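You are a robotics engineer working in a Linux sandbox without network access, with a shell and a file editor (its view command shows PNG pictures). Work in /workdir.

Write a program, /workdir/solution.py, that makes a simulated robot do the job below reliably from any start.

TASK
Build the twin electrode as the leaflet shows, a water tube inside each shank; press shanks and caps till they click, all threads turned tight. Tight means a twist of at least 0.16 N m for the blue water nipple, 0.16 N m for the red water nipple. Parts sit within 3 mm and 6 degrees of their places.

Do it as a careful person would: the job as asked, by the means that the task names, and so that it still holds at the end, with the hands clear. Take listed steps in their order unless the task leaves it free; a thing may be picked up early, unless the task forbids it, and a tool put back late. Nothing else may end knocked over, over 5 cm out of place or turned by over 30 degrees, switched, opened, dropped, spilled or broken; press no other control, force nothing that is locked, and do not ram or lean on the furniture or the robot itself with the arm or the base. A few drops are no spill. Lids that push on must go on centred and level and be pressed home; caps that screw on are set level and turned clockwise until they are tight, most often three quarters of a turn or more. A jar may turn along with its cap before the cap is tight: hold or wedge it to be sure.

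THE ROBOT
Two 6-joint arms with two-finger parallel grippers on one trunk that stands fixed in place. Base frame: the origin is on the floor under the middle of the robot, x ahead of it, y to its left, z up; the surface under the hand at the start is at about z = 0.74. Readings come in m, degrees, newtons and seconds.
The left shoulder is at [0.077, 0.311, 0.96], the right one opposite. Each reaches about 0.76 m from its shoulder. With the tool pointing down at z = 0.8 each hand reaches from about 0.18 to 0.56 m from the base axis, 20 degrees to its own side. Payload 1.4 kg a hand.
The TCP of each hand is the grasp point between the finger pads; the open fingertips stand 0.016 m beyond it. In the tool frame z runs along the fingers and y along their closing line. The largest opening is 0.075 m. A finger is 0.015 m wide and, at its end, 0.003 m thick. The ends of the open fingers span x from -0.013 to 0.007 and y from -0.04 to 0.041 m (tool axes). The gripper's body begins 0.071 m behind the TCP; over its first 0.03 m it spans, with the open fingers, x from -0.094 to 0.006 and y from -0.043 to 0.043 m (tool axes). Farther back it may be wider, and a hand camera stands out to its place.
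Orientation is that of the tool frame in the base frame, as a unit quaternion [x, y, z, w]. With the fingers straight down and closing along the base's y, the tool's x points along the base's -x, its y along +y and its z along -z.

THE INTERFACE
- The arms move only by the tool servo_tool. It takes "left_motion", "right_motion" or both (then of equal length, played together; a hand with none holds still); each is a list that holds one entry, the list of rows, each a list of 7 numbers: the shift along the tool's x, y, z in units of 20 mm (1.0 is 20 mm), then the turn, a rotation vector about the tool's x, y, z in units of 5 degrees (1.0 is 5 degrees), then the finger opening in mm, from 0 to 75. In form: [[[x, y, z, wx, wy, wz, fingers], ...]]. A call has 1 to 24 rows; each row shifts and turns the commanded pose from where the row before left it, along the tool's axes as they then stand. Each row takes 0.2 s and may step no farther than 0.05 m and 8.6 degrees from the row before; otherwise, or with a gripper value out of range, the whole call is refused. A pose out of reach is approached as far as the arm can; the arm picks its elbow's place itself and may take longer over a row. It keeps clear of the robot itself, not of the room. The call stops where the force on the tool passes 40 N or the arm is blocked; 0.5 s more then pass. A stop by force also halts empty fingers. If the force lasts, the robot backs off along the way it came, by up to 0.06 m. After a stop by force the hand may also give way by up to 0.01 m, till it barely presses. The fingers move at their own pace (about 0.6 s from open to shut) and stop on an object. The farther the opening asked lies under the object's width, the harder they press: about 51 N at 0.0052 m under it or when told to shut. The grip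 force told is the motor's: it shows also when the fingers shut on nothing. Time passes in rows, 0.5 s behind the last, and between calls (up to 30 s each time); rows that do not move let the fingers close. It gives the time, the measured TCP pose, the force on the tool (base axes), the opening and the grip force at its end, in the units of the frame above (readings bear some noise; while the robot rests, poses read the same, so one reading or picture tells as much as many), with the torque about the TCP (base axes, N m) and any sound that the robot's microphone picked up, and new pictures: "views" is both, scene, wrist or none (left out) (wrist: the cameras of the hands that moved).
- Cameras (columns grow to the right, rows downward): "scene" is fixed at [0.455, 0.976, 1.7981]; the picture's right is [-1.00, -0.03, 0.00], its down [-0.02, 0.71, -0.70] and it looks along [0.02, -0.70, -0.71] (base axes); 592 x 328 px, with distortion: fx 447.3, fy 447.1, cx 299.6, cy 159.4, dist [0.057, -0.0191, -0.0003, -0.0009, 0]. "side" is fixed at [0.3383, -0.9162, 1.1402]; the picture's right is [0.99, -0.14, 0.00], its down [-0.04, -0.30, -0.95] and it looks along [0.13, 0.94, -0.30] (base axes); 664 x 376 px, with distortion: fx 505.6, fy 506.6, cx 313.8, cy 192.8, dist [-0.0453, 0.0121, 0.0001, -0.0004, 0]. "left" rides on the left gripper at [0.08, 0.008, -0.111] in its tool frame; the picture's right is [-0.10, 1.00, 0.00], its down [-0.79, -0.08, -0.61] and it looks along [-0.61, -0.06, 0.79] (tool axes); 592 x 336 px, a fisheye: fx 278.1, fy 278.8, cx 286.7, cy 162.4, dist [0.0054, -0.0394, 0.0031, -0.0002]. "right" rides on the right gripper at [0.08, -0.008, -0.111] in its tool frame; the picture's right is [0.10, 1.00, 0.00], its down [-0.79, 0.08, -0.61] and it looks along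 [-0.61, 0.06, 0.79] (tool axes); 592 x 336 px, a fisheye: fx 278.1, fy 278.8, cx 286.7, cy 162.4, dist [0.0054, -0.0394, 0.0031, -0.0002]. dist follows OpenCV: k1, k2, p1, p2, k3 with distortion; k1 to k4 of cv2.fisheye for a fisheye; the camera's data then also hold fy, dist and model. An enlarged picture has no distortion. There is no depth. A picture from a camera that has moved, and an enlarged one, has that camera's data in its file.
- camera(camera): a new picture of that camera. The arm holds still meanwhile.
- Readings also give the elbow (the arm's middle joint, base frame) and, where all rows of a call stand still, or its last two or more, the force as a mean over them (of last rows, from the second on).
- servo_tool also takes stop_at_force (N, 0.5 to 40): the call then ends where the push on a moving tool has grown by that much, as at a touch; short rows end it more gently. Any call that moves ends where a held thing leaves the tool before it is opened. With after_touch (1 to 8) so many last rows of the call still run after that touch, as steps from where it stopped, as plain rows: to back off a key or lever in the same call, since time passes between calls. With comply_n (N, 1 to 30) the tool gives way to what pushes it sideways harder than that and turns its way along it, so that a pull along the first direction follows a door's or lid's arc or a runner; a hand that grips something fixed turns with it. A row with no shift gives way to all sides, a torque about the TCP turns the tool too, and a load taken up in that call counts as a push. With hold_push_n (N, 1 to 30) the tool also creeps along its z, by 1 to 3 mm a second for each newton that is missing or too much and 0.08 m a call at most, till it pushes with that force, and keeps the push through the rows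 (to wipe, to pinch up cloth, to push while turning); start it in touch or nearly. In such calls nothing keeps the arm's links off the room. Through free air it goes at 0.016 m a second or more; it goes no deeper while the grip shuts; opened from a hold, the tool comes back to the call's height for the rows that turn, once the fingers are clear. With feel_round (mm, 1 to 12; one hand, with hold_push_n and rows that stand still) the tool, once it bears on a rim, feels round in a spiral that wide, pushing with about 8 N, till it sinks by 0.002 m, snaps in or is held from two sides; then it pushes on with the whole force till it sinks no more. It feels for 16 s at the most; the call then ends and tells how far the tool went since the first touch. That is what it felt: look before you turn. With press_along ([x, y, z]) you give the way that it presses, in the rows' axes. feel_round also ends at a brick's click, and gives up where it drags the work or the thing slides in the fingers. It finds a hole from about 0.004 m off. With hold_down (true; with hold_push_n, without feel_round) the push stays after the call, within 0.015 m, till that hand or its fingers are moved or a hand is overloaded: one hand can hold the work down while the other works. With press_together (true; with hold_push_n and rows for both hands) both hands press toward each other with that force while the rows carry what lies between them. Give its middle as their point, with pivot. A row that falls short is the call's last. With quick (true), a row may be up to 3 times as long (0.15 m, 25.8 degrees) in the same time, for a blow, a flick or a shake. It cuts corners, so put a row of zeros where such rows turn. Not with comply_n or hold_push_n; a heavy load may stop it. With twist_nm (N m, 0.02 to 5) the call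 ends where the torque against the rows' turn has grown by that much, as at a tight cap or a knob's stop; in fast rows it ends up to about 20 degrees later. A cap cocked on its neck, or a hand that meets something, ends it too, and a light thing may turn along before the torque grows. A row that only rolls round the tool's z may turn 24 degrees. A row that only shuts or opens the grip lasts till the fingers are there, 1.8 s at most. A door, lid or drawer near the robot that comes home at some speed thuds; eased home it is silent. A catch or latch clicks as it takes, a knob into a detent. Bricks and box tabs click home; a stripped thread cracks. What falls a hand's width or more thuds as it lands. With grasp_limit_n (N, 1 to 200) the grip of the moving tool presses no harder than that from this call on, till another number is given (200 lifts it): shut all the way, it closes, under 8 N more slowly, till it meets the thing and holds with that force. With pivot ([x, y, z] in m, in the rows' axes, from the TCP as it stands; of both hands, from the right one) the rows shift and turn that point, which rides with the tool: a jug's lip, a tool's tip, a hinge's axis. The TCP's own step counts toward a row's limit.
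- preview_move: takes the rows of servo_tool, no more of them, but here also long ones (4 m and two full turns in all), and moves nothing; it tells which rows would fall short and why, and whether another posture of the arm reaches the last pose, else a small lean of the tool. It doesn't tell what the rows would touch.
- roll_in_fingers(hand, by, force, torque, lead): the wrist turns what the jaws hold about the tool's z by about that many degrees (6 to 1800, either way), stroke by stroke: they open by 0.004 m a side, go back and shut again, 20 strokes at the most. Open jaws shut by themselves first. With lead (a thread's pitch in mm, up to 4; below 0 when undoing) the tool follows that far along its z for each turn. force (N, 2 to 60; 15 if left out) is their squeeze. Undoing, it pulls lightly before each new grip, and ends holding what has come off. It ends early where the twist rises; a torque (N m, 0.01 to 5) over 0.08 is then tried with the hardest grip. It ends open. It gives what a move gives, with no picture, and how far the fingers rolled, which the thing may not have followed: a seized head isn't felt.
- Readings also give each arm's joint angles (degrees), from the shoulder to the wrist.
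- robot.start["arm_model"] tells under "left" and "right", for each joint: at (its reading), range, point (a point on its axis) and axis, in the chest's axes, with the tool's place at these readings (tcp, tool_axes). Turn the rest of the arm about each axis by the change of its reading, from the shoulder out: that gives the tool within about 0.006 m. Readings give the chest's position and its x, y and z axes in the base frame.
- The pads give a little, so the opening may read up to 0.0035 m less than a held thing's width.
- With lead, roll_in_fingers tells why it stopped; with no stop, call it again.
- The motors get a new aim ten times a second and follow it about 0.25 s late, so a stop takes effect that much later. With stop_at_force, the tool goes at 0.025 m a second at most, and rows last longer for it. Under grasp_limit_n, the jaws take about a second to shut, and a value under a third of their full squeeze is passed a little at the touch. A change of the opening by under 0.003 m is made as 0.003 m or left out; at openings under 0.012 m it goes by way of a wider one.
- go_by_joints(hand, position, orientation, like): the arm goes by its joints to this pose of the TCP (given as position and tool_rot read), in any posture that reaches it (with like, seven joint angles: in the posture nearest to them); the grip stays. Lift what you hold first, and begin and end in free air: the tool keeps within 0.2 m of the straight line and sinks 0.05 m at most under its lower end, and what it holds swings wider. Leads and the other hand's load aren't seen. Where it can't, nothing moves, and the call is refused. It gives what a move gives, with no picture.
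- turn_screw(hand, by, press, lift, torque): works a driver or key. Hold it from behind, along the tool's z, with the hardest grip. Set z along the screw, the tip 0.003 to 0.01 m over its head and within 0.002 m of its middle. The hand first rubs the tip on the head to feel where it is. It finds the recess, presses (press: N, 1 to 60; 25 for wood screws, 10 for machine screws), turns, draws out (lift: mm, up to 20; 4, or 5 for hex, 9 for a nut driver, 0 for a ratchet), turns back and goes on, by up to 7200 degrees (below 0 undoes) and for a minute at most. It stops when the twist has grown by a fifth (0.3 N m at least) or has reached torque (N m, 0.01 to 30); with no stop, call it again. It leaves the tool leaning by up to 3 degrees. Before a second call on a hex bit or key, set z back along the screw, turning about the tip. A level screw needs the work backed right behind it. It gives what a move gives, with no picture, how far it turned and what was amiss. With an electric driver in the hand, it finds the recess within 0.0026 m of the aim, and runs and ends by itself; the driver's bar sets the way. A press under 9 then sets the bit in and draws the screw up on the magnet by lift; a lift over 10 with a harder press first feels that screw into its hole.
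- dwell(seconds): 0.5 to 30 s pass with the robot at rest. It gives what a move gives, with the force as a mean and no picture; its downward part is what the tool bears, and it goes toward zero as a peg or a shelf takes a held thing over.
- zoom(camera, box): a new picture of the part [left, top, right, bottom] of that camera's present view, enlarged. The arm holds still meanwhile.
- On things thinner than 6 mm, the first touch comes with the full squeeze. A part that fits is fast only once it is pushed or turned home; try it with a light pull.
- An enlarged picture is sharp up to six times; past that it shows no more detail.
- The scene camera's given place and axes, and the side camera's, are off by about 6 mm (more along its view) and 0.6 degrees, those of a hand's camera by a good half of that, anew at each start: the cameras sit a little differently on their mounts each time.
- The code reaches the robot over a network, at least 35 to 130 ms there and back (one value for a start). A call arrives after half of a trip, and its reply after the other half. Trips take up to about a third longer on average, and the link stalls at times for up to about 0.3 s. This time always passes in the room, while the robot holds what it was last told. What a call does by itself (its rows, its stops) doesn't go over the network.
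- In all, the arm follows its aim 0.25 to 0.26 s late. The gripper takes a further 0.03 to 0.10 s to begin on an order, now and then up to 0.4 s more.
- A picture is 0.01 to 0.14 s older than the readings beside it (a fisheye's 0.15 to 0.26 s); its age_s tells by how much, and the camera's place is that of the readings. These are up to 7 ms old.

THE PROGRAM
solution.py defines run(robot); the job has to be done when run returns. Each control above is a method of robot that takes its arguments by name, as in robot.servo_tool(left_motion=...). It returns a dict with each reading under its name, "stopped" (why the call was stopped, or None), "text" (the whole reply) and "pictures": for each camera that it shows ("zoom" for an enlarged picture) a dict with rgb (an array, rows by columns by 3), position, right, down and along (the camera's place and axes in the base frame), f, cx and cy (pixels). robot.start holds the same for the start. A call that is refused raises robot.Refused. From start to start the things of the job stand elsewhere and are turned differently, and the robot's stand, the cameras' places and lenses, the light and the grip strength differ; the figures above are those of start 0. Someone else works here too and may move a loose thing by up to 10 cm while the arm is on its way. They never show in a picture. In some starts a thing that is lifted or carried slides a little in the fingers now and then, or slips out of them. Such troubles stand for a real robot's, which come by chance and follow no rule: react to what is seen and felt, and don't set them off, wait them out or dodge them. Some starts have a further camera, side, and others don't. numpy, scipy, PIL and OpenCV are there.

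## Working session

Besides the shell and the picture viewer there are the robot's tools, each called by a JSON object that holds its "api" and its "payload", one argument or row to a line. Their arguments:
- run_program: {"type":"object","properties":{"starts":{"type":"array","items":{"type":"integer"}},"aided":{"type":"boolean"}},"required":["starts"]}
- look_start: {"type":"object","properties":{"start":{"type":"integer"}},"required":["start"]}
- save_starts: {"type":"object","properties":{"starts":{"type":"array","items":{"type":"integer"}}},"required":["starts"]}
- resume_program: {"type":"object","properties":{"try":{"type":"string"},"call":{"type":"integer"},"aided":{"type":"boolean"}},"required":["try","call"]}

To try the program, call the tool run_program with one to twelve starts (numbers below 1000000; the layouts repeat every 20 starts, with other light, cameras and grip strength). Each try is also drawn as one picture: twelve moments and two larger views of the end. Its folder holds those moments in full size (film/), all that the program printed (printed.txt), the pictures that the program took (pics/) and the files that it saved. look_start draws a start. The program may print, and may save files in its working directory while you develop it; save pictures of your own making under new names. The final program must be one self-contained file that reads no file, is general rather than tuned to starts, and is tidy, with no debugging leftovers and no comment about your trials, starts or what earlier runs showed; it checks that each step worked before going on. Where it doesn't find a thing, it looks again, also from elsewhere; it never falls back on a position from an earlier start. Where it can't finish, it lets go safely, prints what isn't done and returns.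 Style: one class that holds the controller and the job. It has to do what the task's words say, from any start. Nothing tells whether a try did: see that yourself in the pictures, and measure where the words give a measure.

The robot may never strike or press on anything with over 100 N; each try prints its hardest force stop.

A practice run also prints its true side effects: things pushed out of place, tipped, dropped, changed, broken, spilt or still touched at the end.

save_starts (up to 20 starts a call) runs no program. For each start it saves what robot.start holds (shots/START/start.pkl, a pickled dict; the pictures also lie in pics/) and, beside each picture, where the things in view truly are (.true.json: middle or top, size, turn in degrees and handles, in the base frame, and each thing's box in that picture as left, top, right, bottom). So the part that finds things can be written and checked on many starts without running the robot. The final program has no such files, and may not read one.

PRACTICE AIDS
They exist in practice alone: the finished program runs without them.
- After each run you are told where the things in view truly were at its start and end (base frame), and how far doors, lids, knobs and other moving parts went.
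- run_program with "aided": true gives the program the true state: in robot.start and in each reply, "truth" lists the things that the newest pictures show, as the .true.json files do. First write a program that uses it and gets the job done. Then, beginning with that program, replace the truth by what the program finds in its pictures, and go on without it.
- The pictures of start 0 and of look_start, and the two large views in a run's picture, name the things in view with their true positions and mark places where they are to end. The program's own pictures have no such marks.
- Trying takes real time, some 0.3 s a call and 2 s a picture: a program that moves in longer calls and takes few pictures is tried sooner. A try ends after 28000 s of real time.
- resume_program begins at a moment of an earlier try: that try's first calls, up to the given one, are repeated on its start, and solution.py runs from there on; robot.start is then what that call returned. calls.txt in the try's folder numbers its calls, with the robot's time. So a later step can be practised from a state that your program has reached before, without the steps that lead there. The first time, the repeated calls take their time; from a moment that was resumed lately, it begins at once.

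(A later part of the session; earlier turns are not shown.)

```bash
cd /workdir; cat src/25_calibrate.py src/30_find.py; cat dev/tail_run.py; cat dev/debug.py
```

```text
    # ------------------------------------------------------------------ the holder as a yardstick

    def viewpoint(self, arm, target, heading, dip, distance, off_axis=22):
        """The tool pose whose camera sees a target from a distance, looking along heading and dip (0 is down)."""
        tool = leaning((0, 0, 0), heading, dip - off_axis)
        eye = target - leaning((0, 0, 0), heading, dip)[:3, 2] * distance
        return pose(eye - self.camera_pose(arm.name, tool)[:3, 3]) @ tool

    def outward(self, arm, place):
        """The heading from an arm's shoulder to a place."""
        return bearing(np.subtract(place, SHOULDERS[arm.name]))

    def find_holder(self):
        """Finds the holder with a fixed camera or else, looking round, with a hand's camera."""
        if any(self.spot_holder(name) for name in self.cameras if name not in HANDS):
            return
        for heading, arm in itertools.product((-25, 15, -55, 45), self.arms.values()):
            side = 1 if arm.name == 'left' else -1
            self.travel(arm, pose(SHOULDERS[arm.name], (0, 0, side * heading)) @ leaning((290, 0, 70), 0, 25))
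            self.grip(arm, 75)
            if self.spot_holder(arm.name):
                return
        raise RuntimeError('the holder is not found')

    def spot_holder(self, name):
        """Looks for the orange block in the whole view of a camera. Returns whether it is there."""
        view = self.look(name, apply(self.camera_pose(name), (0, 0, 100)), 1000)
        grid = np.stack(np.meshgrid(np.arange(100, 900, 4), np.arange(-700, 800, 4), 46), axis=-1)[:, :, 0]
        plan = cv2.remap(view.lab, self.pixels(view, grid).astype(np.float32), None, cv2.INTER_LINEAR)
        orange = ((plan[..., 1] > 12) & (plan[..., 2] > 10)).astype(np.float32)
        x, y = np.mgrid[-160:161:4, -160:161:4][::-1]
        best, found = 0, None
        for yaw in range(-90, 90, 4):
            across = np.abs(x * math.cos(yaw * RAD) + y * math.sin(yaw * RAD))
            along = np.abs(y * math.cos(yaw * RAD) - x * math.sin(yaw * RAD))
            inner, outer = (across < 30) & (along < 115), (across < 55) & (along < 140)
            score = cv2.filter2D(orange, -1, np.float32(inner / inner.sum() - (outer & ~inner) / (outer & ~inner).sum()))
            if score.max() > best:
                best, found = score.max(), pose(grid.reshape(-1, 3)[score.argmax()] * (1, 1, 0), (0, 0, yaw))
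        if best < 0.4:
            return False
        self.holder.pose = found @ pose(turn=(0, 0, 180 * (found[:2, 0] @ found[:2, 3] < 0)))
        view = self.look(name, apply(found, (0, 0, 30)), 150)
        loose = [self.loosen(self.holder, (15, 15, 0.01), (0.01, 0.01, 5)), self.loosen(view, 3, 0.1 + 2 * (name in HANDS))]
        self.snap(loose, [view], self.holder, 30, (-6, -3, 0, 3, 6))
        if self.refine(loose, [view], [self.holder], (12, 8, 5, 3, 2))[0, 0] < 0.4:
            self.holder.pose = None
        return self.holder.pose is not None

    def find_leaflet(self, view):
        """Finds the leaflet, which leans behind the holder, by its border against the green table."""
        green = cv2.GaussianBlur(np.float32(self.bare(self.colours(view.rgb))), (0, 0), 0.7)
        lower = [(0, y, 0, 1, 0) for y in range(-200, 201, 20)]
        sides = [(0.58 * z, 212 * side, z, 0, -side) for z in range(10, 160, 10) for side in (-1, 1)]
        border = np.array(lower + sides)
        inward = border[:, 3:] @ np.array([(5, 0, 8.6), (0, 10, 0)])
        shifts = np.array(list(itertools.product(range(70, 320, 6), range(-250, 251, 8), [0])))[:, None]
        best, found = 0.3, None
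        for yaw in range(-21, 22, 3):
            outside, inside = (cv2.remap(green, np.float32(self.pixels(view, apply(self.holder.pose, points + shifts))), None,
                                         cv2.INTER_LINEAR) for points in
                               apply(pose(turn=(0, 0, yaw)), [border[:, :3] - inward, border[:, :3] + inward]))
            score = (outside - inside).mean(axis=1)
            if score.max() > best:
                best, found = score.max(), self.holder.pose @ pose(shifts[score.argmax(), 0], (0, 0, yaw))
        self.leaflet.pose = found
        if found is not None:
            self.refine([self.loosen(self.leaflet, (8, 8, 0.01), (0.01, 0.01, 3))], [view], [self.leaflet], (5, 3, 2))

    def sight_holder(self, name, reach):
        """Takes a picture of the holder and learns from it where the camera truly is. Returns whether that worked."""
        view = self.look(name, apply(self.holder.pose, (0, 0, 30)), 150)
        guess, best, found = view.pose, 0, None
        for scale in (1, 0.95, 1.05):
            view.pose = guess
            loose = [self.loosen(view, 10, 3)]
            self.snap(loose, [view], self.holder, reach, (-6, -3, 0, 3, 6), (scale,))
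            self.snap(loose, [view], self.holder, 10, (-1, 0, 1), (0.98, 1, 1.02))
            share = self.refine(loose, [view], [self.holder], (16, 12, 8, 5, 3, 2))[0, 0]
            if share > best:
                best, found = share, view.pose
            if best > 0.75:
                break
        if best < 0.5:
            return False
        self.sightings.append(Record(camera=name, angles=view.angles, relative=inverse(self.holder.pose) @ found))
        if name in HANDS:
            view.pose = guess
            self.sight_fingers(view)
        self.calibrate()
        return True

    def sight_fingers(self, view):
        """Learns from the outline of the open fingers where the TCP lies before the hand's camera."""
        hand, guess = view.hands[HANDS.index(view.camera)], view.pose
        for scale in (1, 0.97, 1.03, 0.94, 1.06):
            view.pose = guess
            loose = [self.loosen(view, 4, 0.3)]
            self.snap(loose, [view], hand, 9, (0,), (scale - 0.01, scale + 0.01))
            if len(self.edges(view, hand)[0]) > 90 and self.refine(loose, [view], [hand])[0, 0] > 0.7:
                self.cameras[view.camera].tcps.append(apply(inverse(view.pose), hand.pose[:3, 3]))
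                return

    def calibrate(self):
        """Finds the holder's pose, the joints' offsets and the cameras' errors that explain all sightings."""
        arms, cameras = list(self.arms.values()), [self.cameras[name] for name in HANDS]
        spread = np.r_[[100, 100, 30], [1.0, 1.0, 1.5, 2.5, 2.5, 2.5] * 2, [3, 3, 3, 0.35, 0.35, 0.35] * 2]
        centre = self.holder.pose

        def misses(values):
            self.holder.pose = centre @ pose((*values[:2], 0), (0, 0, values[2]))
            result = [values / spread]
            for arm, camera, offsets, error in zip(arms, cameras, *values[3:].reshape(2, 2, 6)):
                arm.offsets, camera.error = offsets.copy(), error.copy()
                if camera.tcps:
                    tcp = inverse(self.camera_pose(arm.name, pose()))[:3, 3]
                    result.append((tcp - np.median(camera.tcps, axis=0)) / 0.4)
                for sighting in [sighting for sighting in self.sightings if sighting.camera == arm.name]:
                    eye = self.camera_pose(arm.name, self.tool_at(arm, sighting.angles + arm.offsets))
                    miss = inverse(self.holder.pose) @ eye @ inverse(sighting.relative)
                    near = np.r_[miss[:3, 3] / 1.0, turn_of(miss) / 0.3]
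                    result.append(near / (1 + (near @ near) / 16) ** 0.25)
            return np.concatenate(result)

        values = np.r_[0, 0, 0, np.ravel([arm.offsets for arm in arms]), np.ravel([camera.error for camera in cameras])]
        misses(least_squares(misses, values, x_scale=spread, ftol=1e-4, max_nfev=15).x)
        for sighting in self.sightings:
            if sighting.camera not in HANDS:
                self.cameras[sighting.camera].mount = self.holder.pose @ sighting.relative
        for arm in arms:
            arm.angles = self.angles_for(arm, arm.reading) + arm.offsets
            arm.pose = self.tool_at(arm, arm.angles)

    def calibrate_arm(self, arm):
        """Looks at the holder from several sides, to learn how the arm's readings differ from the truth."""
        good = 0
        for turn, dip in ((0, 50), (35, 40), (25, 72), (-25, 70), (-35, 40), (0, 25), (15, 55), (-15, 55), (0, 62)):
            target = apply(self.holder.pose, (0, 0, 30))
            for less, distance in itertools.product((1, 0.6, 0.3), (300, 340, 390, 450, 520, 600)):
                tool = self.viewpoint(arm, target, self.outward(arm, target) + turn * less, dip, distance)
                if (tool[2, 3] > 150 and self.slack(arm, tool) > 2 and self.camera_pose(arm.name, tool)[2, 3] > 165
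                        and self.clearance(self.obstacles(arm), tool, 75, arm=arm) > 35):
                    self.travel(arm, tool)
                    self.grip(arm, 75)
                    good += self.sight_holder(arm.name, 25 if good > 1 else 70)
                    break
            if good >= 6 and self.cameras[arm.name].tcps:
                break
        if good < 3:
            raise RuntimeError(f'the {arm.name} camera does not make out the holder')
        self.rest(arm)

    # ------------------------------------------------------------------ finding the loose things

    @staticmethod
    def colours(rgb):
        """For each colour of the job, how well each pixel fits it. The green table sets the white balance."""
        logs = np.log(cv2.GaussianBlur(rgb.astype(np.float32), (0, 0), 0.7) + 8)
        green = (logs[..., 1] > logs[..., 0] + 0.15) & (logs[..., 1] > logs[..., 2] + 0.03)
        logs -= np.median(logs[green], axis=0) if green.mean() > 0.03 else np.float32([4.65, 4.99, 4.79])
        tones = np.dstack([logs[..., 0] - logs[..., 1], logs[..., 2] - logs[..., 1], logs[..., 1]])
        return {name: sum(np.exp(-0.5 * (((tones - np.float32(mean)) / np.float32(spread)) ** 2).sum(2))
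                          / np.float32(16 * np.prod(spread) * len(shades)) for mean, spread in shades)
                for name, shades in SHADES.items()}

    @staticmethod
    def bare(fits):
        """The pixels that show the bare table."""
        return fits['table'] > 0.5 * sum(fit for name, fit in fits.items() if name != 'table') + 0.01

    def paint(self, view, shape, place, canvas, corner=(0, 0)):
        """Fills what a shape covers in a view, each piece with its number from 1 on."""
        pieces = [apply(place, corners) for _, corners in shape.pieces]
        depths = [apply(inverse(view.pose), corners)[:, 2] for corners in pieces]
        for index in np.argsort([-depth.mean() for depth in depths]):
            points = pieces[index]
            if depths[index].min() < 15:
                points = apply(place, shape.points[shape.piece == index])
                points = points[apply(inverse(view.pose), points)[:, 2] > 15]
            if len(points):
                outline = cv2.convexHull(np.int32((self.pixels(view, points) - corner) * 4))
                cv2.fillConvexPoly(canvas, outline, int(index) + 1, shift=2)
        return canvas

    def evidence(self, view):
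        """A reduced copy of a view, with maps of how much each pixel speaks for each colour of a loose thing."""
        height, width = view.rgb.shape[:2]
        middle = self.on_level(view, (width / 2, height / 2), 0)
        grain = min(np.linalg.norm(middle - view.pose[:3, 3]), 1500) / view.f
        scale = min(1.0, grain / 0.7)
        rgb = cv2.resize(view.rgb, None, fx=scale, fy=scale, interpolation=cv2.INTER_AREA)
        small = Record(pose=view.pose, f=view.f * scale, centre=(view.centre + 0.5) * scale - 0.5, grain=grain / scale)
        fits = self.colours(rgb)
        veiled, fixed = np.zeros((2, *rgb.shape[:2]), np.uint8)
        for hand in view.hands:
            self.paint(small, hand.shape, hand.pose, veiled)
        for ball in view.balls:
            depth = apply(inverse(view.pose), ball[:3])[2]
            if depth > 2 * ball[3]:
                cv2.circle(veiled, np.int32(self.pixels(small, ball[:3])), int(ball[3] * small.f / depth), 1, -1)
        for thing in self.things():
            if getattr(thing, 'state', None) != 'loose':
                self.paint(small, thing.shape, thing.pose, fixed)
        small.veiled, small.fixed = (cv2.dilate(mask, np.ones((5, 5))) > 0 for mask in (veiled, fixed))
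        small.table, small.maps = self.bare(fits), {}
        for name, fit in fits.items():
            rival = fits['table'] + 0.15 * np.max([other for key, other in fits.items() if key != name], axis=0)
            weight = np.clip(np.log((fit + 0.02) / (rival + 0.02)), -1.5, 2.0)
            small.maps[name] = np.float32(np.where(small.veiled, 0, np.where(small.fixed, -0.1, weight)))
        return small

    @staticmethod
    def resting_pose(part, place, heading, tilt):
        """A part's pose on the table with its middle over a place, its axis swung by tilt toward heading."""
        turn = pose(turn=(0, 0, heading)) @ pose(turn=(0, tilt, 0))
        lowest = min(apply(turn, corners)[:, 2].min() for _, corners in part.shape.pieces)
        return pose((*(place - apply(turn, part.shape.centre))[:2], -lowest)) @ turn

    def try_pose(self, small, part, place, slide):
        """Slides a part's picture by up to slide pixels to where the colours speak for it most."""
        outline = self.pixels(small, apply(place, part.shape.skin))
        corner = np.floor(outline.min(0)).astype(int) - 1
        size = np.ceil(outline.max(0)).astype(int) + 2 - corner
        if size.max() > 600:
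            return Record(part=part, pose=place, score=0.0)
        labels = self.paint(small, part.shape, place, np.zeros(size[::-1], np.uint8), corner)
        names = [colour for colour, _ in part.shape.pieces]
        shift = np.float32([[1, 0, slide[0] - corner[0]], [0, 1, slide[1] - corner[1]]])
        score = sum(cv2.matchTemplate(cv2.warpAffine(small.maps[name], shift, size + 2 * slide, flags=cv2.INTER_NEAREST),
                                      np.float32([0] + [n == name for n in names])[labels], cv2.TM_CCORR)
                    for name in sorted(set(names)))
        step = np.array(np.unravel_index(score.argmax(), score.shape))[::-1] - slide
        middle = apply(place, part.shape.centre)
        moved = self.on_level(small, self.pixels(small, middle) + step, middle[2]) - middle
        return Record(part=part, pose=pose(moved) @ place, score=float(score.max()))

    def candidates(self, small, part, known):
        """The best pose of a part at each patch of its colour; known keeps what was worked out before."""
        patches = cv2.morphologyEx(np.uint8(small.maps[part.colour] > 0.7), cv2.MORPH_OPEN, np.ones((3, 3)))
        patches = cv2.morphologyEx(patches, cv2.MORPH_CLOSE, np.ones((3, 3)))
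        for left, top, width, height, area in cv2.connectedComponentsWithStats(patches)[2][1:]:
            key = part.model, part.tilts, left, top, width, height, area
            if key not in known:
                known[key] = Record(score=0.0)
                place = self.on_level(small, (left + width / 2, top + height / 2), part.width / 2)
                pixel = np.linalg.norm(place - small.pose[:3, 3]) / small.f
                around = np.s_[max(0, top - 10):top + height + 10, max(0, left - 10):left + width + 10]
                if (0.08 < area * pixel ** 2 / part.area < 8 and small.table[around].mean() > 0.08
                        and min(np.linalg.norm(place - shoulder) for shoulder in SHOULDERS.values()) < 850):
                    slide = np.int32(np.maximum((width, height), part.shape.radius / pixel) * 0.55)
                    step = min(15, round(400 / part.shape.radius))
                    for tilt in part.tilts:
                        for heading in range(0, 360 if tilt % 180 else 180 if part.kind == 'block' else 1, step):
                            option = self.try_pose(small, part, self.resting_pose(part, place, heading, tilt), slide)
                            option.score *= 1 if tilt == part.tilts[0] else 0.88
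                            known[key] = max(known[key], option, key=lambda option: option.score)
                    for _ in range(3 * (part.shape.radius > 30 and known[key].score > 0)):
                        centre = apply(known[key].pose, part.shape.centre)
                        known[key] = max((self.try_pose(small, part, about(centre, turn=(0, 0, turn)) @ known[key].pose,
                                                        slide // 3) for turn in (-4, 0, 4)), key=lambda option: option.score)
            yield known[key]

    def detect(self, small):
        """The loose things in a view: always the one that explains most of what is still unexplained."""
        models = {(part.model, part.tilts): part for part in self.blocks + self.parts
                  if part.state == 'loose' and part.tilts}
        found, known = [], {}
        for _ in range(20):
            options = [option for part in models.values() for option in self.candidates(small, part, known)]
            best = max(options, key=lambda option: option.score, default=None)
            if best is None or best.score * small.grain ** 2 < 60:
                break
            covered = self.judge(small, best)
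            best.score = 0.0
            if best.plausible:
                found.append(best)
                small.fixed |= covered
                for weights in small.maps.values():
                    weights[covered] = -0.1
        return [item for item in found if item.quality > 0.3]

    def judge(self, small, option):
        """Rates a pose by how well it is filled, set off from the table and in full view; returns what it covers."""
        margin = 30
        size = np.add(small.table.shape, 2 * margin)
        labels = self.paint(small, option.part.shape, option.pose, np.zeros(size, np.uint8), (-margin, -margin))
        distance = cv2.distanceTransform(np.uint8(labels == 0), cv2.DIST_L2, 3) * small.grain
        open_view, table, fixed = (np.pad(mask, margin) for mask in (~small.veiled, small.table, small.fixed))
        body, rim = labels > 0, (distance > 2.5) & (distance < 7)
        shown = (body & open_view & ~fixed).sum()
        filled = option.score / max(shown, 1)
        apart = (rim & table).sum() / max((rim & open_view & ~fixed).sum(), 1)
        option.whole = open_view[distance < 3].mean() > (0.8 if option.part.kind == 'block' else 0.97)
        option.plausible = filled > 0.6 and apart > 0.55
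        option.quality = min(filled, 1.5) * (shown / body.sum()) ** 2
        return (distance < 2.5)[margin:-margin, margin:-margin]
class Test(Verbose):
    def main(s):
        if SAVED: s.resume()
        else: s.build()
    def resume(s):
        s.refresh(); s.survey=lambda:None; s.build()
import pickle, time, traceback, os
np.set_printoptions(precision=1, suppress=True, linewidth=200)
def r1(x,n=1): return np.round(np.asarray(x,float),n).tolist()
def extra(rep): return [l for l in rep['text'].split('\n') if not l.startswith(('stops so far','left_','right_','chest','time','left joints','right joints'))]
class Spy:
    def __init__(s,robot,dbg): s._r=robot; s._d=dbg; s.start=robot.start; s.Refused=robot.Refused; s.n=0
    def __getattr__(s,name):
        f=getattr(s._r,name)
        def call(**k):
            r=f(**k); s.n+=1; d=s._d
            if r.get('truth'): d.take_truth(r['truth'])
            d.calls.append((s.n,name,k,{a:b for a,b in r.items() if a not in('pictures','truth')}))
            if name!='zoom' and extra(r): d.note('  <',' | '.join(extra(r))[:200])
            return r
        return call
class Debug(TwinElectrode):
    def __init__(s,robot,saved=None):
        s.calls=[]; s.metas=[]; s.true={}; s.notes=[]; s.t0=time.time(); s.c0=time.process_time(); s.marks={}
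        if saved:
            s.robot=Spy(robot,s); z=pickle.load(open(f'/workdir/runs/{saved[0]}/mark_{saved[1]}.pkl','rb')); s.robot.n=z.pop('n'); s.__dict__.update(z); s.hand_shapes={}
            s.holder.shape=s.holder_shape(); return
        super().__init__(Spy(robot,s))
        s.take_truth(robot.start.get('truth',[]))
    def mark(s,label):
        for c in s.cameras.values(): c.lens={**c.lens,'rgb':np.zeros((*c.lens['rgb'].shape[:2],0))}
        z={k:v for k,v in s.__dict__.items() if k not in('robot','calls','metas','notes','t0','c0','marks','hand_shapes','survey')}; z['n']=s.robot.n
        s.reply={k:v for k,v in s.reply.items() if k!='pictures'}; z['reply']=s.reply
        pickle.dump(z,open(f'mark_{s.robot.n}.pkl','wb'))
    def take_truth(s,things):
        if isinstance(things,dict): things=things.get('things',[])
        for t in things:
            c=np.array(t['centre'])*1000-TABLE; L=t['size'][2]*1000
            T=pose(c,(0,0,t['yaw']))@pose(turn=(0,t.get('tilt',0),0))@pose((0,0,-L/2)); name=t['name']
            if name in('spatter sleeve','welding cap'):
                name="shank's "+name.replace('spatter ',''); ks=[k for k in s.true if k.endswith(name)]; d=[np.linalg.norm(s.true[k].c-c) for k in ks]
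                if len(ks)<2 and (not ks or d[0]>20): name=('long ','short ')[len(ks)]+name
                else:
                    held=[a.load.name for a in s.arms.values() if a.load and a.load.name in ks] if hasattr(s,'arms') else []
                    name=ks[int(np.argmin(d))] if min(d)<20 or not held else held[0]
            s.true[name]=Record(pose=T,c=c,raw=t,n=s.robot.n if hasattr(s,'robot') else 0)
    def say(s,*a): print('[%d t%.0f]'%(s.robot.n,s.reply['time']),*a,flush=True); s.note(*a)
    def note(s,*a): s.notes.append('[%d t%.0f] '%(s.robot.n,s.reply['time'])+' '.join(str(x) for x in a))
    def view_of(s,name,picture):
        v=super().view_of(name,picture); v.n=s.robot.n
        v.meta=dict(n=v.n,camera=name,f=v.f,centre=v.centre,pose=v.pose,angles=v.angles,given=s.given_pose(picture),tag=getattr(s,'tag',''),
            hands=[(s.arms[h].width,k.pose) for h,k in zip(HANDS,v.hands)],balls=v.balls,holder=s.holder.pose,
            parts={p.name:(p.state,p.pose) for p in s.parts},blocks=[b.pose for b in s.blocks],leaflet=s.leaflet.pose,true={k:(t.pose,t.n) for k,t in s.true.items()})
        s.metas.append(v.meta); return v
    def refine(s,loose,views,things,*a,**k):
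        r=super().refine(loose,views,things,*a,**k)
        for v in views:
            if hasattr(v,'meta') and things[0].pose is not None: v.meta['fit']=(v.pose,{t.name:t.pose for t in things if hasattr(t,'name')})
        return r
    def frame(s):
        """truth -> robot frame, from the holder"""
        return getattr(s,'truth_frame',np.eye(4))
    def use_truth(s):
        ks=[k for k in s.true if k.endswith('block')]
        for b,k in zip(s.blocks,ks): b.pose=s.frame()@pose(s.true[k].c*(1,1,0),(0,0,s.true[k].raw['yaw']))
        for p in s.parts:
            if p.name in s.true and p.state=='loose': p.pose=s.frame()@s.true[p.name].pose
    def where(s,p,T=None):
        """a part's place over its hole"""
        T=inverse(s.upright(p,0))@(p.pose if T is None else T); return '%s lean %s'%(r1(T[:3,3]),r1(T[:2,2]/RAD))
    def truly(s,p):
        t=s.true[p.name]; c=apply(inverse(s.upright(p,0))@s.frame(),t.c)-(0,0,p.length/2); return 'true %s tilt %s'%(r1(c,0),t.raw.get('tilt',0))
    def state(s):
        return dict(holder=s.holder.pose,offsets={h:a.offsets for h,a in s.arms.items()},errors={n:c.error for n,c in s.cameras.items()},mounts={n:c.mount for n,c in s.cameras.items()},
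                    sightings=s.sightings,parts={p.name:(p.state,p.pose) for p in s.parts},blocks=[b.pose for b in s.blocks])
    def dump(s):
        pickle.dump(dict(calls=s.calls,metas=s.metas,state=s.state(),true={k:t.pose for k,t in s.true.items()}),open('log.pkl','wb')); open('notes.txt','w').write('\n'.join(s.notes)+'\n')
        print('real %.0f s, cpu %.0f s, sim %.0f s, calls %d, pics %d'%(time.time()-s.t0,time.process_time()-s.c0,s.reply['time'],s.robot.n,len(s.metas)))
SAVED=None
def run(robot):
    d=Test(robot,SAVED)
    try: d.main()
    except Exception: print(traceback.format_exc()[-700:]); d.note(traceback.format_exc())
    d.dump()
_print=print
class Verbose(Debug):
    def search_fingers(s,a,p,v):
        s.note('  SEARCH'); super().search_fingers(a,p,v)
    def shove(s,p,u):
        s.note('  SHOVE',u.arm.name,r1(u.total),r1(u.way,0),r1(apply(u.tool,(0,0,16))),r1(u.tool[:3,2],2)); s.taking=True
        try: super().shove(p,u)
        finally: s.taking=False
    def measure(s,p,cams,*k):
        w=s.where(p); ok=super().measure(p,cams,*k); b=s.base_of(p); a=s.arms.get(cams[0].camera); sh=s.last_shares
        s.note('  m',w[:w.index('lean')],'->',s.where(p),'base '+s.where(b) if b and b.kind=='tube' else '',r1(sh*100,0),s.truly(p) if p.name in s.true and s.true[p.name].n>=s.robot.n-1 else '','b',r1(a.bias,0) if a else ''); return ok
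    def best_fit(s,*a):
        s.last_shares=super().best_fit(*a); return s.last_shares
    def watching(s,*a):
        r=super().watching(*a); s.last_watch=r.cost; return r
    def regrip(s,p):
        a,c=super().regrip(p); s.note('  regrip',a.name,'width',r1(a.width),'watcher',r1(s.last_watch),c); return a,c
    def travel(s,a,T):
        super().travel(a,T); e=inverse(a.aim)@a.reading
        if np.linalg.norm(e[:3,3])>12 or np.linalg.norm(turn_of(e))>2.5: s.note('  AIM OFF',a.name,r1(e[:3,3]),r1(turn_of(e)))
    def refresh(s):
        for p,q in zip(s.parts,s.part_list()):
            for k,v in q.__dict__.items():
                if k not in ('pose','state','support','name','hole','tilts','fallen','moves') or not hasattr(p,k): setattr(p,k,v)
    def close_on(s,a,p,f):
        super().close_on(a,p,f); s.note('  closed',a.name,'width',r1(a.width),'in hand',r1(p.in_hand[:3,3]),r1(p.in_hand[:3,2],2))
    def take(s,p,h):
        s.taking=True
        try: super().take(p,h)
        finally: s.taking=False
    def fit_resting(s,p,v,*r):
        sh=super().fit_resting(p,v,*r)
        if getattr(s,'taking',0): s.note('  last look',r1(sh,2),r1(p.moved))
        return sh
    def identify(s,p,v):
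        r=super().identify(p,v); s.note('  identify',v[0].camera,r1(r,2),r1(apply(p.pose,p.shape.centre),0),r1(p.pose[:3,2],2)); return r
    def plan(s,p):
        h=super().plan(p); s.note('  plan',*((h.arm.name,'tilt',r1(h.tilt,0),'open',h.opening,'total',r1(h.total),'direct' if h.direct else 'ROUGH') if h.total<math.inf else ('NONE',))); return h
    def setting(s,a,p,ih,watched=False):
        r=super().setting(a,p,ih,watched)
        if watched and r.cost<math.inf: s.note('  setting',r1(r.cost),'watcher',r1(r.watcher.cost))
        return r
    def press(s,a,p,f):
        r=super().press(a,p,f); s.note('  press',f,s.sound,'tilt',r1(math.acos(-a.pose[2,2])/RAD,0)); return r
    def stroke(s,a,p,t,f,*k):
        r=super().stroke(a,p,t,f,*k); s.note('  stroke',len(t),f,r1(r,2)); return r
    def survey(s):
        super().survey(); s.note('SURVEY',len(s.sightings),[len(s.cameras[h].tcps) for h in HANDS],'leaflet',s.leaflet.pose is not None,r1([t.support for t in s.blocks+s.parts]))
        G=[(s.true[p.name].c,apply(p.pose,p.shape.centre)) for p in s.parts if p.name in s.true and p.pose is not None and p.kind not in('sleeve','cap')]
        if len(G)>2:
            G=np.array(G); x=least_squares(lambda x:(apply(pose((x[0],x[1],0),(0,0,x[2])),G[:,0])-G[:,1])[:,:2].ravel(),np.zeros(3),loss='cauchy').x; s.truth_frame=pose((x[0],x[1],0),(0,0,x[2]))
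    def advance(s,p):
        s.note('STEP',p.name,p.state); s.mark(p.name+' '+p.state); super().advance(p)
    def recover(s,p,again):
        s.note('RECOVER',p.name,p.state,again); super().recover(p,again); s.note('  recovered',p.state)
    def mount(s,p):
        if p.state!='home': super().mount(p)
    def build(s):
        global print
        print=lambda *a,**k:(_print('[%d]'%s.robot.n,*a,**k),s.note('PRINT',*a))
        try: super().build()
        finally: print=_print
```

```bash
cd /workdir; cat src/35_locate.py src/40_plan.py
```

```text
    # ------------------------------------------------------------------ keeping track of the loose things

    def shown(self, view, points):
        """Which points lie in a view, with nothing before them."""
        pixels = self.pixels(view, points)
        inside = ((pixels > 0) & (pixels < np.array(view.rgb.shape[1::-1]))).all(axis=1)
        large = [thing for thing in self.things() if thing.shape.radius > 60]
        return inside & self.in_sight(view.pose[:3, 3], points, view.hands, view.balls, large)

    @staticmethod
    def merit(view, points):
        """How much a view counts at some points: the nearer and steeper, the more."""
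        ways = view.pose[:3, 3] - points
        return 500 * ways[..., 2] / (ways ** 2).sum(-1)

    def note_find(self, part, place, weight):
        self.finds.append(Record(part=part, pose=place, centre=apply(place, part.shape.centre), weight=weight))

    def learn(self, view):
        """Adds what a view shows to the finds. In a near view older finds fade, or go if the table is bare there."""
        small = self.evidence(view)
        for find in self.finds if view.camera in HANDS else ():
            spot = np.minimum(find.centre, (np.inf, np.inf, 12)) + turned((0, 3), (0, 7), (0, find.part.width / 2), sides=8)
            if self.shown(view, spot + (0, 0, 10)).all():
                bare = cv2.remap(np.float32(small.table), np.float32([self.pixels(small, spot)]), None, cv2.INTER_NEAREST)
                find.weight *= 0.6 * (bare.mean() < 0.8)
        self.finds = [find for find in self.finds if find.weight]
        for thing in self.blocks + self.parts:
            thing.pose = None if thing.state == 'loose' else thing.pose
        for find in self.detect(small):
            part, options = find.part, []
            for shift in (0, -15, 15, -30, 30) if part.kind == 'block' else (0,):
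                part.pose = find.pose @ pose((0, shift, 0))
                options.append((self.fit_resting(part, [view], 5)[0], part.pose))
            share, part.pose = max(options, key=lambda option: option[0])
            weight = find.quality * share * self.merit(view, part.pose[:3, 3]) * (1 if find.whole else 0.1)
            self.note_find(part, part.pose, weight)
            if part.kind == 'block':
                self.learn_tube(view, part, weight)
            part.pose = None
        seen = np.all([self.shown(view, self.ground + step) for step in ring(14, 0, sides=4)], axis=0)
        self.unseen = self.unseen * np.exp(-2 * seen * self.merit(view, self.ground))
        self.assign()

    def learn_tube(self, view, block, weight):
        """Tells by its height which water tube stands in the middle of a block. Where that is hidden, either may."""
        foot, tubes = block.pose @ pose((0, 0, 4)), [part for part in self.parts if not part.tilts]
        options = [(0.0, tube, foot) for tube in tubes]
        if self.shown(view, apply(foot, [(0, 0, 25), (0, 0, 65), (0, 0, 92)])).all():
            for index, tube in enumerate(tubes):
                tube.pose = foot
                options[index] = (self.fit_resting(tube, [view], 2)[0] - 0.55) * (tube.length - 17), tube, tube.pose
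                tube.pose = None
        best = max([-math.inf] + [score for score, _, _ in options])
        for score, tube, place in options if best > -8 else ():
            self.note_find(tube, place, weight * (0.05 if score == 0 else 0.15 if score < best else 1 if best > 0 else 0.3))

    def assign(self):
        """Gives each loose thing the place at which the finds speak most for it."""
        def together(a, b):
            reach = max(16, a.part.shape.radius * (a.part.model == b.part.model))
            return np.linalg.norm(a.centre - b.centre) < reach and (a.part.kind == 'block') == (b.part.kind == 'block')

        finds, loose = self.finds, [thing for thing in self.blocks + self.parts if thing.state == 'loose']
        for find in finds:
            find.support = sum(other.weight for other in finds if other.part.model == find.part.model and together(find, other))
        chosen = {thing.model: [] for thing in self.blocks + self.parts}
        while finds:
            best = max(finds, key=lambda find: find.support + find.weight)
            model = best.part.model
            wanted = len(chosen[model]) < sum(thing.model == model for thing in loose)
            chosen[model] += [best] * wanted
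            finds = [find for find in finds if not (together(find, best) and (wanted or find.part.model == model))]
        for twins in chosen.values():
            twins.sort(key=lambda find: find.centre @ self.holder.pose[:3, 1])
        for thing in loose:
            find = chosen[thing.model].pop() if chosen[thing.model] else Record(pose=None, support=0.0)
            thing.pose, thing.support = find.pose, find.support

    def forget(self, part):
        """Drops the finds of a part at its place."""
        centre = apply(part.pose, part.shape.centre)
        self.finds = [find for find in self.finds if np.linalg.norm(find.centre - centre) > (
            part.shape.radius + 10 if find.part.model == part.model else 16 * (find.part.kind != 'block'))]

    def watch_by_hand(self, points, radius, earlier=(), hidden=None, dips=(12, 25, 38, 50, 62)):
        """Posts the hand whose camera sees some points best, from elsewhere than in earlier views. Returns its arm."""
        target, options = points.mean(axis=0), []
        for arm, turn, dip, distance in itertools.product(self.arms.values(), range(-80, 81, 20), dips,
                                                          radius + np.array([130, 180, 240, 310, 400])):
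            tool = self.viewpoint(arm, target, self.outward(arm, target) + turn, dip, distance, 20)
            eye = self.camera_pose(arm.name, tool)[:3, 3]
            alike = sum(max(0, unit(eye - target) @ unit(view.pose[:3, 3] - target)) ** 8 for view in earlier)
            way = np.linalg.norm(tool[:3, 3] - arm.pose[:3, 3])
            cost = self.strain(arm, tool) + distance / 120 + (dip / 40) ** 2 + 5 * alike + way / 600
            if tool[2, 3] > 115 and cost < math.inf and not arm.load:
                options.append((cost, arm, tool, eye))
        rooms = {name: self.obstacles(arm) for name, arm in self.arms.items()}
        things, best = [thing for thing in self.things() if thing is not hidden], Record(cost=math.inf)
        for cost, arm, tool, eye in sorted(options, key=lambda option: option[0]):
            if cost < best.cost:
                cost += 10 * (1 - self.in_sight(eye, points, [], np.zeros((0, 4)), things).mean())
            if cost < best.cost and self.clearance(rooms[arm.name], tool, 75) > 28:
                best = Record(cost=cost, arm=arm, tool=tool)
        if best.cost == math.inf:
            return None
        self.travel(best.arm, best.tool)
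        self.grip(best.arm, 75)
        return best.arm

    def near_view(self, points, radius, earlier=(), hidden=None):
        """A picture of some points from a hand's camera or, if none gets near them, from the scene camera."""
        arm = self.watch_by_hand(points, radius, earlier, hidden)
        return self.look(arm.name if arm else 'scene', points.mean(axis=0), radius)

    def mark_unseen(self, near=None):
        """Counts all of the table within reach as not yet looked at, most of all near a place."""
        ground = apply(self.holder.pose, list(itertools.product(range(-390, 301, 30), range(-600, 601, 30), [8])))
        reach = np.min([np.linalg.norm(ground - shoulder, axis=1) for shoulder in SHOULDERS.values()], axis=0)
        fixed = [thing for thing in (self.holder, self.leaflet) if thing.pose is not None]
        ground = ground[(reach < 790) & ((ground[:, 0] > 175) | (np.abs(ground[:, 1]) > 440))]
        self.ground = ground[self.in_sight(np.array([400, 0, 1e5]), ground, [], np.zeros((0, 4)), fixed)]
        distance = np.linalg.norm(self.ground - (self.holder.pose[:3, 3] if near is None else near), axis=1)
        self.unseen = 1 / (1 + (distance / (350 if near is None else 110)) ** 2)

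    def view_near(self, thing, earlier):
        """A picture of a loose thing from near by."""
        skin = apply(thing.pose, thing.shape.skin)
        return self.near_view(skin[skin[:, 2] > (3 if thing.tilts else 22)][::4], 105, earlier, thing)

    def seek(self, things, looks):
        """Looks in turn at the least seen part of the table and at a doubtful find, until some things are surely found."""
        near, views = np.linalg.norm(self.ground[:, None] - self.ground, axis=2) < 95, []
        for count in range(looks):
            doubtful = [thing for thing in things if thing.pose is None or thing.support < 0.45]
            placed = [thing for thing in doubtful if thing.pose is not None]
            patch = near[(near @ self.unseen ** 2).argmax()]
            if not doubtful:
                return
            if placed and count % 3 < 2:
                views.append(self.view_near(placed[count // 3 * 2 % len(placed) - count % 3], views))
            else:
                views.append(self.near_view(self.ground[patch & (self.unseen > self.unseen[patch].max() / 3)], 140, views))
                self.unseen[patch] *= 0.5
            self.learn(views[-1])
            if count % 3 == 2 and len(placed) < len(doubtful):
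                self.learn(self.look('scene', self.ground[patch].mean(axis=0), 150))

    def fit_resting(self, part, views, reach, rise=0.5):
        """Fits a part that rests on the table to some views. Returns the share of its edges that fit in each.

        rise is how far its height may seem to be off.
        """
        up = np.abs(part.pose[2, :3])
        loose = [self.loosen(part, 4 - (4 - rise) * up, (0.5 + 200 / part.length * up) * (1, 1, 0) + (0, 0, part.spin))]
        self.snap(loose, views[:1], part, reach, (-8, -4, 0, 4, 8))
        loose += [self.loosen(Record(**vars(view)), 2, 0.3) for view in views[1:]]
        self.snap(loose[1:], loose[1:], part, reach, (0,)) if views[1:] else None
        return self.refine(loose, views[:1] + loose[1:], [part])[:, 0]

    def identify(self, part, views):
        """Tries all ways in which a part may rest at its place. Returns how well the best fits, and its lead."""
        centre, heading, options = apply(part.pose, part.shape.centre), bearing(part.pose[:3, 2]), []
        turns = (0, 180) if part.length > 60 else range(0, 360, 24)
        places = [self.resting_pose(part, centre, heading + turn, tilt) for tilt in part.tilts
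                  for turn in (turns if tilt % 180 else [0])]
        for part.pose in places or [part.pose]:
            options.append((self.fit_resting(part, views, 6).mean(), part.pose))
        share, part.pose = max(options, key=lambda option: option[0])
        cosines = [place[:3, 2] @ part.pose[:3, 2] for _, place in options]
        both_ways = part.kind in ('tube', 'sleeve')
        return share, share - max([0] + [other for (other, _), cosine in zip(options, cosines)
                                         if (abs(cosine) if both_ways else cosine) < 0.85])

    def locate(self, part):
        """Finds a loose part and makes sure from near by how it lies."""
        views, centre = [], None
        for _ in range(9):
            if part.pose is None:
                self.mark_unseen(centre)
                self.seek([part], 24)
            if part.pose is None:
                part.tilts, part.fallen = part.tilts + part.fallen, ()
                raise RuntimeError(f'the {part.name} is not found')
            centre = apply(part.pose, part.shape.centre)
            views = [self.view_near(part, views), *views]
            self.learn(views[0])
            if part.pose is None or np.linalg.norm(apply(part.pose, part.shape.centre) - centre) > 45:
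                views = []
                continue
            share, lead = self.identify(part, views)
            if share > 0.45 and lead > (0.12, 0.06, 0)[len(views) - 1]:
                return
            if len(views) == 3:
                self.forget(part)
                self.assign()
                views = []
        raise RuntimeError(f'the {part.name} is not made out')

    # ------------------------------------------------------------------ choosing grips

    def upright(self, part, height):
        """A part's pose over its hole, with its lower end at a height."""
        return self.holder.pose @ pose((0, HOLES[part.hole], height))

    @staticmethod
    def hover(part):
        """The height from which a part is lowered into its place."""
        return max(part.gates[0], HOLDER_TOP) + 20

    def strain(self, arm, *tools):
        """A cost that rises as the joints near their ends at any of some poses, or of some arrays of poses."""
        slack = np.min([self.slack(arm, tool) for tool in tools], axis=0)
        return np.where(slack > 2, 20 / (np.abs(slack) + 1), np.inf)

    def crowding(self, room, tool, opening, least=1):
        """A cost that rises as the open hand, coming along its axis to a pose, nears an obstacle."""
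        gap = self.clearance(room, tool, opening)
        if gap > least:
            gap = min(gap + 2, *(self.clearance(room, tool @ pose((0, 0, -back)), opening) for back in (18, APPROACH)))
        return 8 / gap if gap > 1 else 16 - 8 * gap if gap > least else math.inf

    def holds_from(self, arm, part, tools, costs, tilts):
        """The holds within reach among tool poses whose TCP is on a part's axis, drawn back to clear the table."""
        rise = tools[:, 2]
        lowest = rise[:, 3] + 16 * rise[:, 2] - 6 * np.abs(rise[:, 0]) - (part.width / 2 + 5) * np.abs(rise[:, 1])
        depths = np.maximum(part.depth, (1.2 - lowest) / np.maximum(-rise[:, 2], 0.1))
        tools = tools.copy()
        tools[:, :3, 3] -= depths[:, None] * tools[:, :3, 2]
        costs = (costs + 0.3 * (depths - part.depth) + 5 * np.abs(rise[:, 1])
                 + self.strain(arm, tools, tools @ pose((0, 0, -APPROACH)), pose((0, 0, 15)) @ tools))
        usable = (costs < np.inf) & (depths < 15.5) & (rise[:, 2] < -0.5)
        return [Record(arm=arm, tool=tools[k], cost=costs[k], tilt=tilts[k], depth=depths[k])
                for k in np.flatnonzero(usable)]

    def square_holds(self, arm, part, place):
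        """The holds that shut squarely on a part at a pose."""
        tilts = np.tile(TILTS, 24)
        tools = place @ pose((0, 0, part.hold)) @ euler('ZY', range(0, 360, 15), 180 - np.array(TILTS))
        tools = tools @ pose((PAD, 0, 0))
        return self.holds_from(arm, part, tools, ((tilts - 18) / 50) ** 2, tilts)

    def rough_holds(self, arm, part):
        """The holds that are good enough to shift a part; the fingers may turn it as they shut."""
        axis, holds = part.pose[:3, 2], []
        turns = euler('ZYZ', bearing(axis) + np.arange(0, 360, 12), 180 - np.r_[-24, -12, 0, 10, 18:55:3],
                      (0, -15, 15, -30, 30, -45, 45, -65, 65, -90, 90))
        skews = np.arcsin(np.minimum(1, np.abs(turns[:, :3, 1] @ axis))) / RAD
        most = 25 if abs(axis[2]) > 0.9 else 60 if part.length > 60 else 90
        ends = {part.length - 16: 1.5, 10: 1.5, part.length - 3: 4} if part.kind == 'shank' else {}
        for height, cost in {part.hold: 0, **ends}.items():
            costs = np.where(skews <= most, np.minimum(skews / 15, 4), np.inf) + cost
            holds += self.holds_from(arm, part, pose(apply(part.pose, (0, 0, height))) @ turns, costs, skews)
        return holds

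    def best_hold(self, part, place, holds):
        """The cheapest of some holds once the surroundings are counted in, with the opening that suits them."""
        rooms = {name: self.obstacles(arm, [part]) for name, arm in self.arms.items()}
        best = Record(total=math.inf)
        for hold in sorted(holds, key=lambda hold: hold.cost):
            if hold.cost + 2.5 > best.total:
                break
            if self.clearance(rooms[hold.arm.name], hold.tool, part.width + 6) < 1:
                continue
            skin = apply(inverse(hold.tool) @ place, part.shape.skin)
            for opening in np.minimum(part.width + np.array([6, 11, 18, 30, 45]), 75):
                play = min(self.distance(self.hand_shape(opening), skin + (0, 0, back)) for back in (0, 10))
                if play > 2:
                    total = hold.cost + 12 / min(play, 9) + self.crowding(rooms[hold.arm.name], hold.tool, opening)
                    if total < best.total:
                        best, hold.total, hold.opening = hold, total, opening
                    if total == math.inf or play > 8:
                        break
        return best

    def watching(self, arm, part, tools, moments):
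        """The best tool pose for the other hand's camera, with its cost.

        It keeps clear of an arm at some tool poses and sees a part's foot at moments, which are (tool, part) poses.
        """
        other, held = self.other(arm), moments[0][0]
        room, things = self.obstacles(other, [part]), [thing for thing in self.things() if thing is not part]
        room.balls = np.vstack([self.arm_balls(arm, self.angles_for(arm, tool)) for tool in (held, *tools)])
        feet = [self.upright(part, max(place[2, 3], HOLDER_TOP + 5)) for _, place in moments]
        target = np.mean([apply(foot, (0, 0, 8)) for foot in feet], axis=0)
        first, options = unit(target - self.camera_pose(arm.name, held)[:3, 3]), []
        for turn, dip, distance in itertools.product(range(-105, 106, 15), (48, 61, 74), (220, 270, 330, 400, 480, 570)):
            tool = self.viewpoint(other, target, self.outward(other, target) + turn, dip, distance, 20)
            eye = self.camera_pose(other.name, tool)[:3, 3]
            aside = abs(unit((target - eye)[:2]) @ unit(held[:2, 1]))
            cost = distance / 150 + 3 * (unit(target - eye) @ first) ** 2 + 8 * (1 - aside) ** 2
            options.append((cost + self.strain(other, tool), tool, eye))
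        best, rim = Record(cost=22.0, tool=None), turned((-4, 14), (4, 14), (12, 14), (22, 14), sides=8)
        for cost, tool, eye in sorted(options, key=lambda option: option[0]):
            for (held, _), foot in zip(moments, feet):
                if cost < best.cost:
                    hand, balls = Record(shape=self.hand_shape(part.width), pose=held), self.arm_balls(arm, self.angles_for(arm, held))
                    cost += 14 / len(feet) * (1 - self.in_sight(eye, apply(foot, rim), [hand], balls[:6], things).mean())
            if cost < best.cost and self.clearance(room, tool, 75, arm=other) > 25:
                best = Record(cost=cost, tool=tool)
        return best

    def masked(self, arm, part, tool, place):
        """How much of a held part other things hide from the camera of the hand that holds it."""
        points = apply(place, part.shape.skin)
        things = [thing for thing in self.things() if thing is not part]
        seen = self.in_sight(self.camera_pose(arm.name, tool)[:3, 3], points, [], np.zeros((0, 4)), things)
        return 1 - seen[points[:, 2] > HOLDER_TOP].mean()

    def setting(self, arm, part, in_hand, watched=False):
        """The best way to set in a part that is held like this: its cost, the part's turn and the watcher's pose."""
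        room, turns = self.obstacles(arm, [part]), np.arange(0, 360, 10)
        heights = self.hover(part), *np.add(part.gates, 3), part.seat if 'cap' in part.kind else part.release
        tools = np.array([self.upright(part, height) @ euler('ZY', turns, [0]) @ inverse(in_hand) for height in heights])
        costs, best = self.strain(arm, *tools, tools[-1] @ pose((0, 0, -APPROACH))), Record(cost=math.inf)
        for k in np.argsort(costs):
            if costs[k] + 0.5 >= best.cost:
                break
            cost = costs[k] + max(self.crowding(room, tool, part.width + 10, 1 - 4 * watched) for tool in tools[:, k])
            if cost < best.cost:
                moments = [(tool, tool @ in_hand) for tool in tools[1:-1, k]]
                cost += 5 * self.masked(arm, part, *moments[-1]) if watched else 0
                watcher = self.watching(arm, part, tools[:, k], moments) if watched else Record(cost=0.0, tool=None)
                if cost + max(watcher.cost - 2.5, 0) < best.cost:
                    best = Record(cost=cost + max(watcher.cost - 2.5, 0), turn=turns[k], watcher=watcher)
        return best

    def useful_holds(self, part, place, known):
        """The holds of a part at a pose with which it can also be set in; known keeps the costs of setting in."""
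        holds = [hold for arm in self.arms.values() for hold in self.square_holds(arm, part, place)]
        for hold in holds:
            key = hold.arm.name, hold.tilt, round(hold.depth / 2)
            if key not in known:
                known[key] = self.setting(hold.arm, part, inverse(hold.tool) @ place).cost
            hold.cost += known[key]
        return [hold for hold in holds if hold.cost < math.inf]

    def free_spots(self, part):
        """Places before the holder where a part can lie in any direction, each with a cost."""
        room = self.obstacles(self.arms['left'], [part])
        spots = apply(self.holder.pose, list(itertools.product(range(-240, -79, 32), range(-360, 361, 40), [0])))
        gaps = [np.linalg.norm(spot[:2] - room.points[:, :2], axis=1).min() - part.length / 2 for spot in spots]
        return [(spot, 20 / (gap - 15)) for spot, gap in zip(spots, gaps) if gap > 20 and spot[0] > 220]

    @staticmethod
    def squared(tool, part):
        """How a part lies in the hand once the fingers have shut on it at a pose, centred it and turned it square."""
        held = inverse(tool) @ part.pose
        axis = held[:3, 2]
        point = apply(held, (0, 0, np.clip(-held[:3, 3] @ axis, 0, part.length)))
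        if abs(axis[1]) > 0.8 and part.length < 60:
            point, goal = apply(held, part.shape.centre), np.array([0, np.sign(axis[1]), 0])
        else:
            goal = unit(axis * (1, 0, 1))
        return about(point, (0, -point[1], 0), unit(np.cross(axis, goal)) * math.acos(min(axis @ goal, 1)) / RAD) @ held

    def ways_to_lay(self, part, in_hand):
        """Tool poses that bring a held part down over the origin, each with a cost and the tilt that the part takes."""
        tools = [leaning((0, 0, 0), 0, tilt) for tilt in range(-30, 51, 2)]
        for rest in {tilt for tilt in part.tilts + part.fallen if tilt in (0, 90, 93)}:
            options = []
            for tool in tools:
                place = tool @ in_hand
                miss = abs(math.acos(np.clip(place[2, 2], -1, 1)) / RAD - rest)
                lowest = apply(place, part.shape.skin)[:, 2].min()
                drop = max(0, lowest + 1 - apply(tool, self.hand_shape(part.width + 14).skin)[:, 2].min())
                cost = miss / 8 + drop / 2 + (tool[0, 2] - 0.2) ** 2 + 3 * (rest not in part.tilts[:1])
                if miss < (45 if rest else 15):
                    options.append((cost, pose((*-apply(place, part.shape.centre)[:2], drop - lowest)) @ tool, rest))
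            yield from sorted(options, key=lambda option: option[0])[:1]

    def better_place(self, arm, part, in_hand, known):
        """The tool pose at which to lay down a held part so that it can then be taken and set in, or None."""
        options, spots = [], self.free_spots(part)
        for (cost, laid, tilt), (spot, crowded), turn in itertools.product(self.ways_to_lay(part, in_hand), spots,
                                                                           range(-180, 180, 30)):
            tool = pose(spot, (0, 0, turn)) @ laid
            cost += crowded + np.linalg.norm(spot - part.pose[:3, 3]) / 250
            cost += self.strain(arm, tool, tool @ pose((0, 0, -APPROACH)))
            if cost < math.inf:
                place = self.resting_pose(part, spot, bearing((tool @ in_hand)[:3, 2]), tilt)
                onward = min((option.cost for option in self.useful_holds(part, place, known)), default=20)
                options.append((cost + onward, tool, place))
        room, best, found = self.obstacles(arm, [part]), math.inf, None
        for cost, tool, place in sorted(options, key=lambda option: option[0])[:150]:
            cost += self.crowding(room, tool, part.width + 16) if cost + 3 < best else math.inf
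            if cost + 2 < best:
                onward = self.best_hold(part, place, self.useful_holds(part, place, known))
                cost += min(onward.total - onward.cost, 10) if onward.total < math.inf else 10
                best, found = (cost, tool) if cost < best else (best, found)
        return found

    def plan(self, part):
        """How to take a part: a hold, which is direct if the part can go straight in with it."""
        hold = self.best_hold(part, part.pose, self.useful_holds(part, part.pose, {}))
        hold.direct = True
        if hold.total > 14 and (part.tilts or hold.total == math.inf):
            holds = [hold for arm in self.arms.values() for hold in self.rough_holds(arm, part)]
            rough = self.best_hold(part, part.pose, holds)
            if rough.total < hold.total - 4 - 6 * part.moves:
                hold, rough.direct = rough, False
        return hold

    @staticmethod
    def awkwardness(room, part, place):
        """A cost that rises where a part lies far from both shoulders or close to something."""
        point = apply(place, (0, 0, part.hold))
        reach = min(np.linalg.norm((point - shoulder)[:2]) for shoulder in SHOULDERS.values())
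        gap = np.linalg.norm((room.points - point)[:, :2], axis=1).min() - part.width / 2
        return max(0, reach - 620) / 2 + 300 / (max(gap, 0) + 12)

    def shifts(self, part):
        """The pushes that better a part's place: where the fingertips start, their way, the new pose and a cost."""
        room, centre = self.obstacles(self.arms['left'], [part]), apply(part.pose, part.shape.centre)
        least = min(self.gap(room, part.shape, pose((0, 0, 3)) @ part.pose), 2) - 2
        heights = (part.length / 2,) + (6, part.length - 6) * int(part.length > 30)
        for height, direction in itertools.product(heights, ring(1, 0, sides=24)):
            point, way = apply(part.pose, (0, 0, height)), 45 * direction
            skin = apply(part.pose, part.shape.skin) - point
            lead = -(skin @ direction)[np.abs(np.cross(skin, direction)[:, 2]) < 8].min()
            turn = np.cross(point - centre, way)[2] / ((part.length / 3.5) ** 2 + (point - centre) @ (point - centre))
            midway, place = (about(point, share * way, (0, 0, share * turn / RAD)) @ part.pose for share in (0.3, 1))
            cost = self.awkwardness(room, part, place) - self.awkwardness(room, part, part.pose)
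            free = min(self.gap(room, part.shape, pose((0, 0, 3)) @ at) for at in (midway, place)) > least
            if lead < 24 and cost < -1.5 and free:
                yield (point - (lead + 13) * direction) * (1, 1, 0), way + 8 * direction, place, cost

    def best_push(self, part):
        """The best stroke of the shut fingers that shifts a part to where it is easier to grip.

        The fingers should neither push with their slanted edge nor hang over the part.
        """
        turns = euler('ZYZ', range(0, 360, 12), 180 - np.array([-24, 0, 20, 35, 44, 50, 54, 58]), range(-75, 76, 25))
        turns[:, :3, 3] = turns[:, :3, 2] * (-11, -11, -16) + np.outer(np.abs(turns[:, 2, :2]) @ (6, 3), (0, 0, 1))
        options = []
        for (start, way, place, cost), level, arm in itertools.product(self.shifts(part), (3, 6, 9, 14.5), self.arms.values()):
            tools, slants = pose(start + (0, 0, level)) @ turns, np.minimum(unit(way) @ turns[:, :3, (0, 2)], 0)
            costs = cost + level / 4 + 12 * (slants ** 2).sum(axis=1)
            costs += self.strain(arm, tools, pose(STEP_UP) @ tools @ pose((0, 0, -APPROACH)), pose(way) @ tools)
            options += [Record(arm=arm, tool=pose(STEP_UP) @ tools[k], cost=costs[k], way=way, place=place, opening=0.0)
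                        for k in np.flatnonzero((costs < math.inf) & (level < part.width - 5))]
        rooms = {name: (self.obstacles(arm), self.obstacles(arm, [part])) for name, arm in self.arms.items()}
        best = Record(total=math.inf)
        for push in sorted(options, key=lambda push: push.cost)[:40000]:
            if push.cost + 1.5 > best.total:
                break
            (before, after), low = rooms[push.arm.name], pose(-STEP_UP) @ push.tool
            gap = self.clearance(before, low, 0)
            if gap > 2 and push.cost + 10 / gap < best.total and self.crowding(before, push.tool, 0) < 2:
                gap = min(gap, *(self.clearance(after, pose(share * push.way) @ low, 0) for share in (0.3, 0.6, 1)))
                push.total = push.cost + 10 / gap if gap > 2 else math.inf
                best = min(best, push, key=lambda push: push.total)
        if best.total == math.inf:
            raise RuntimeError(f'the {part.name} can be neither gripped nor pushed where it lies')
        return best
```

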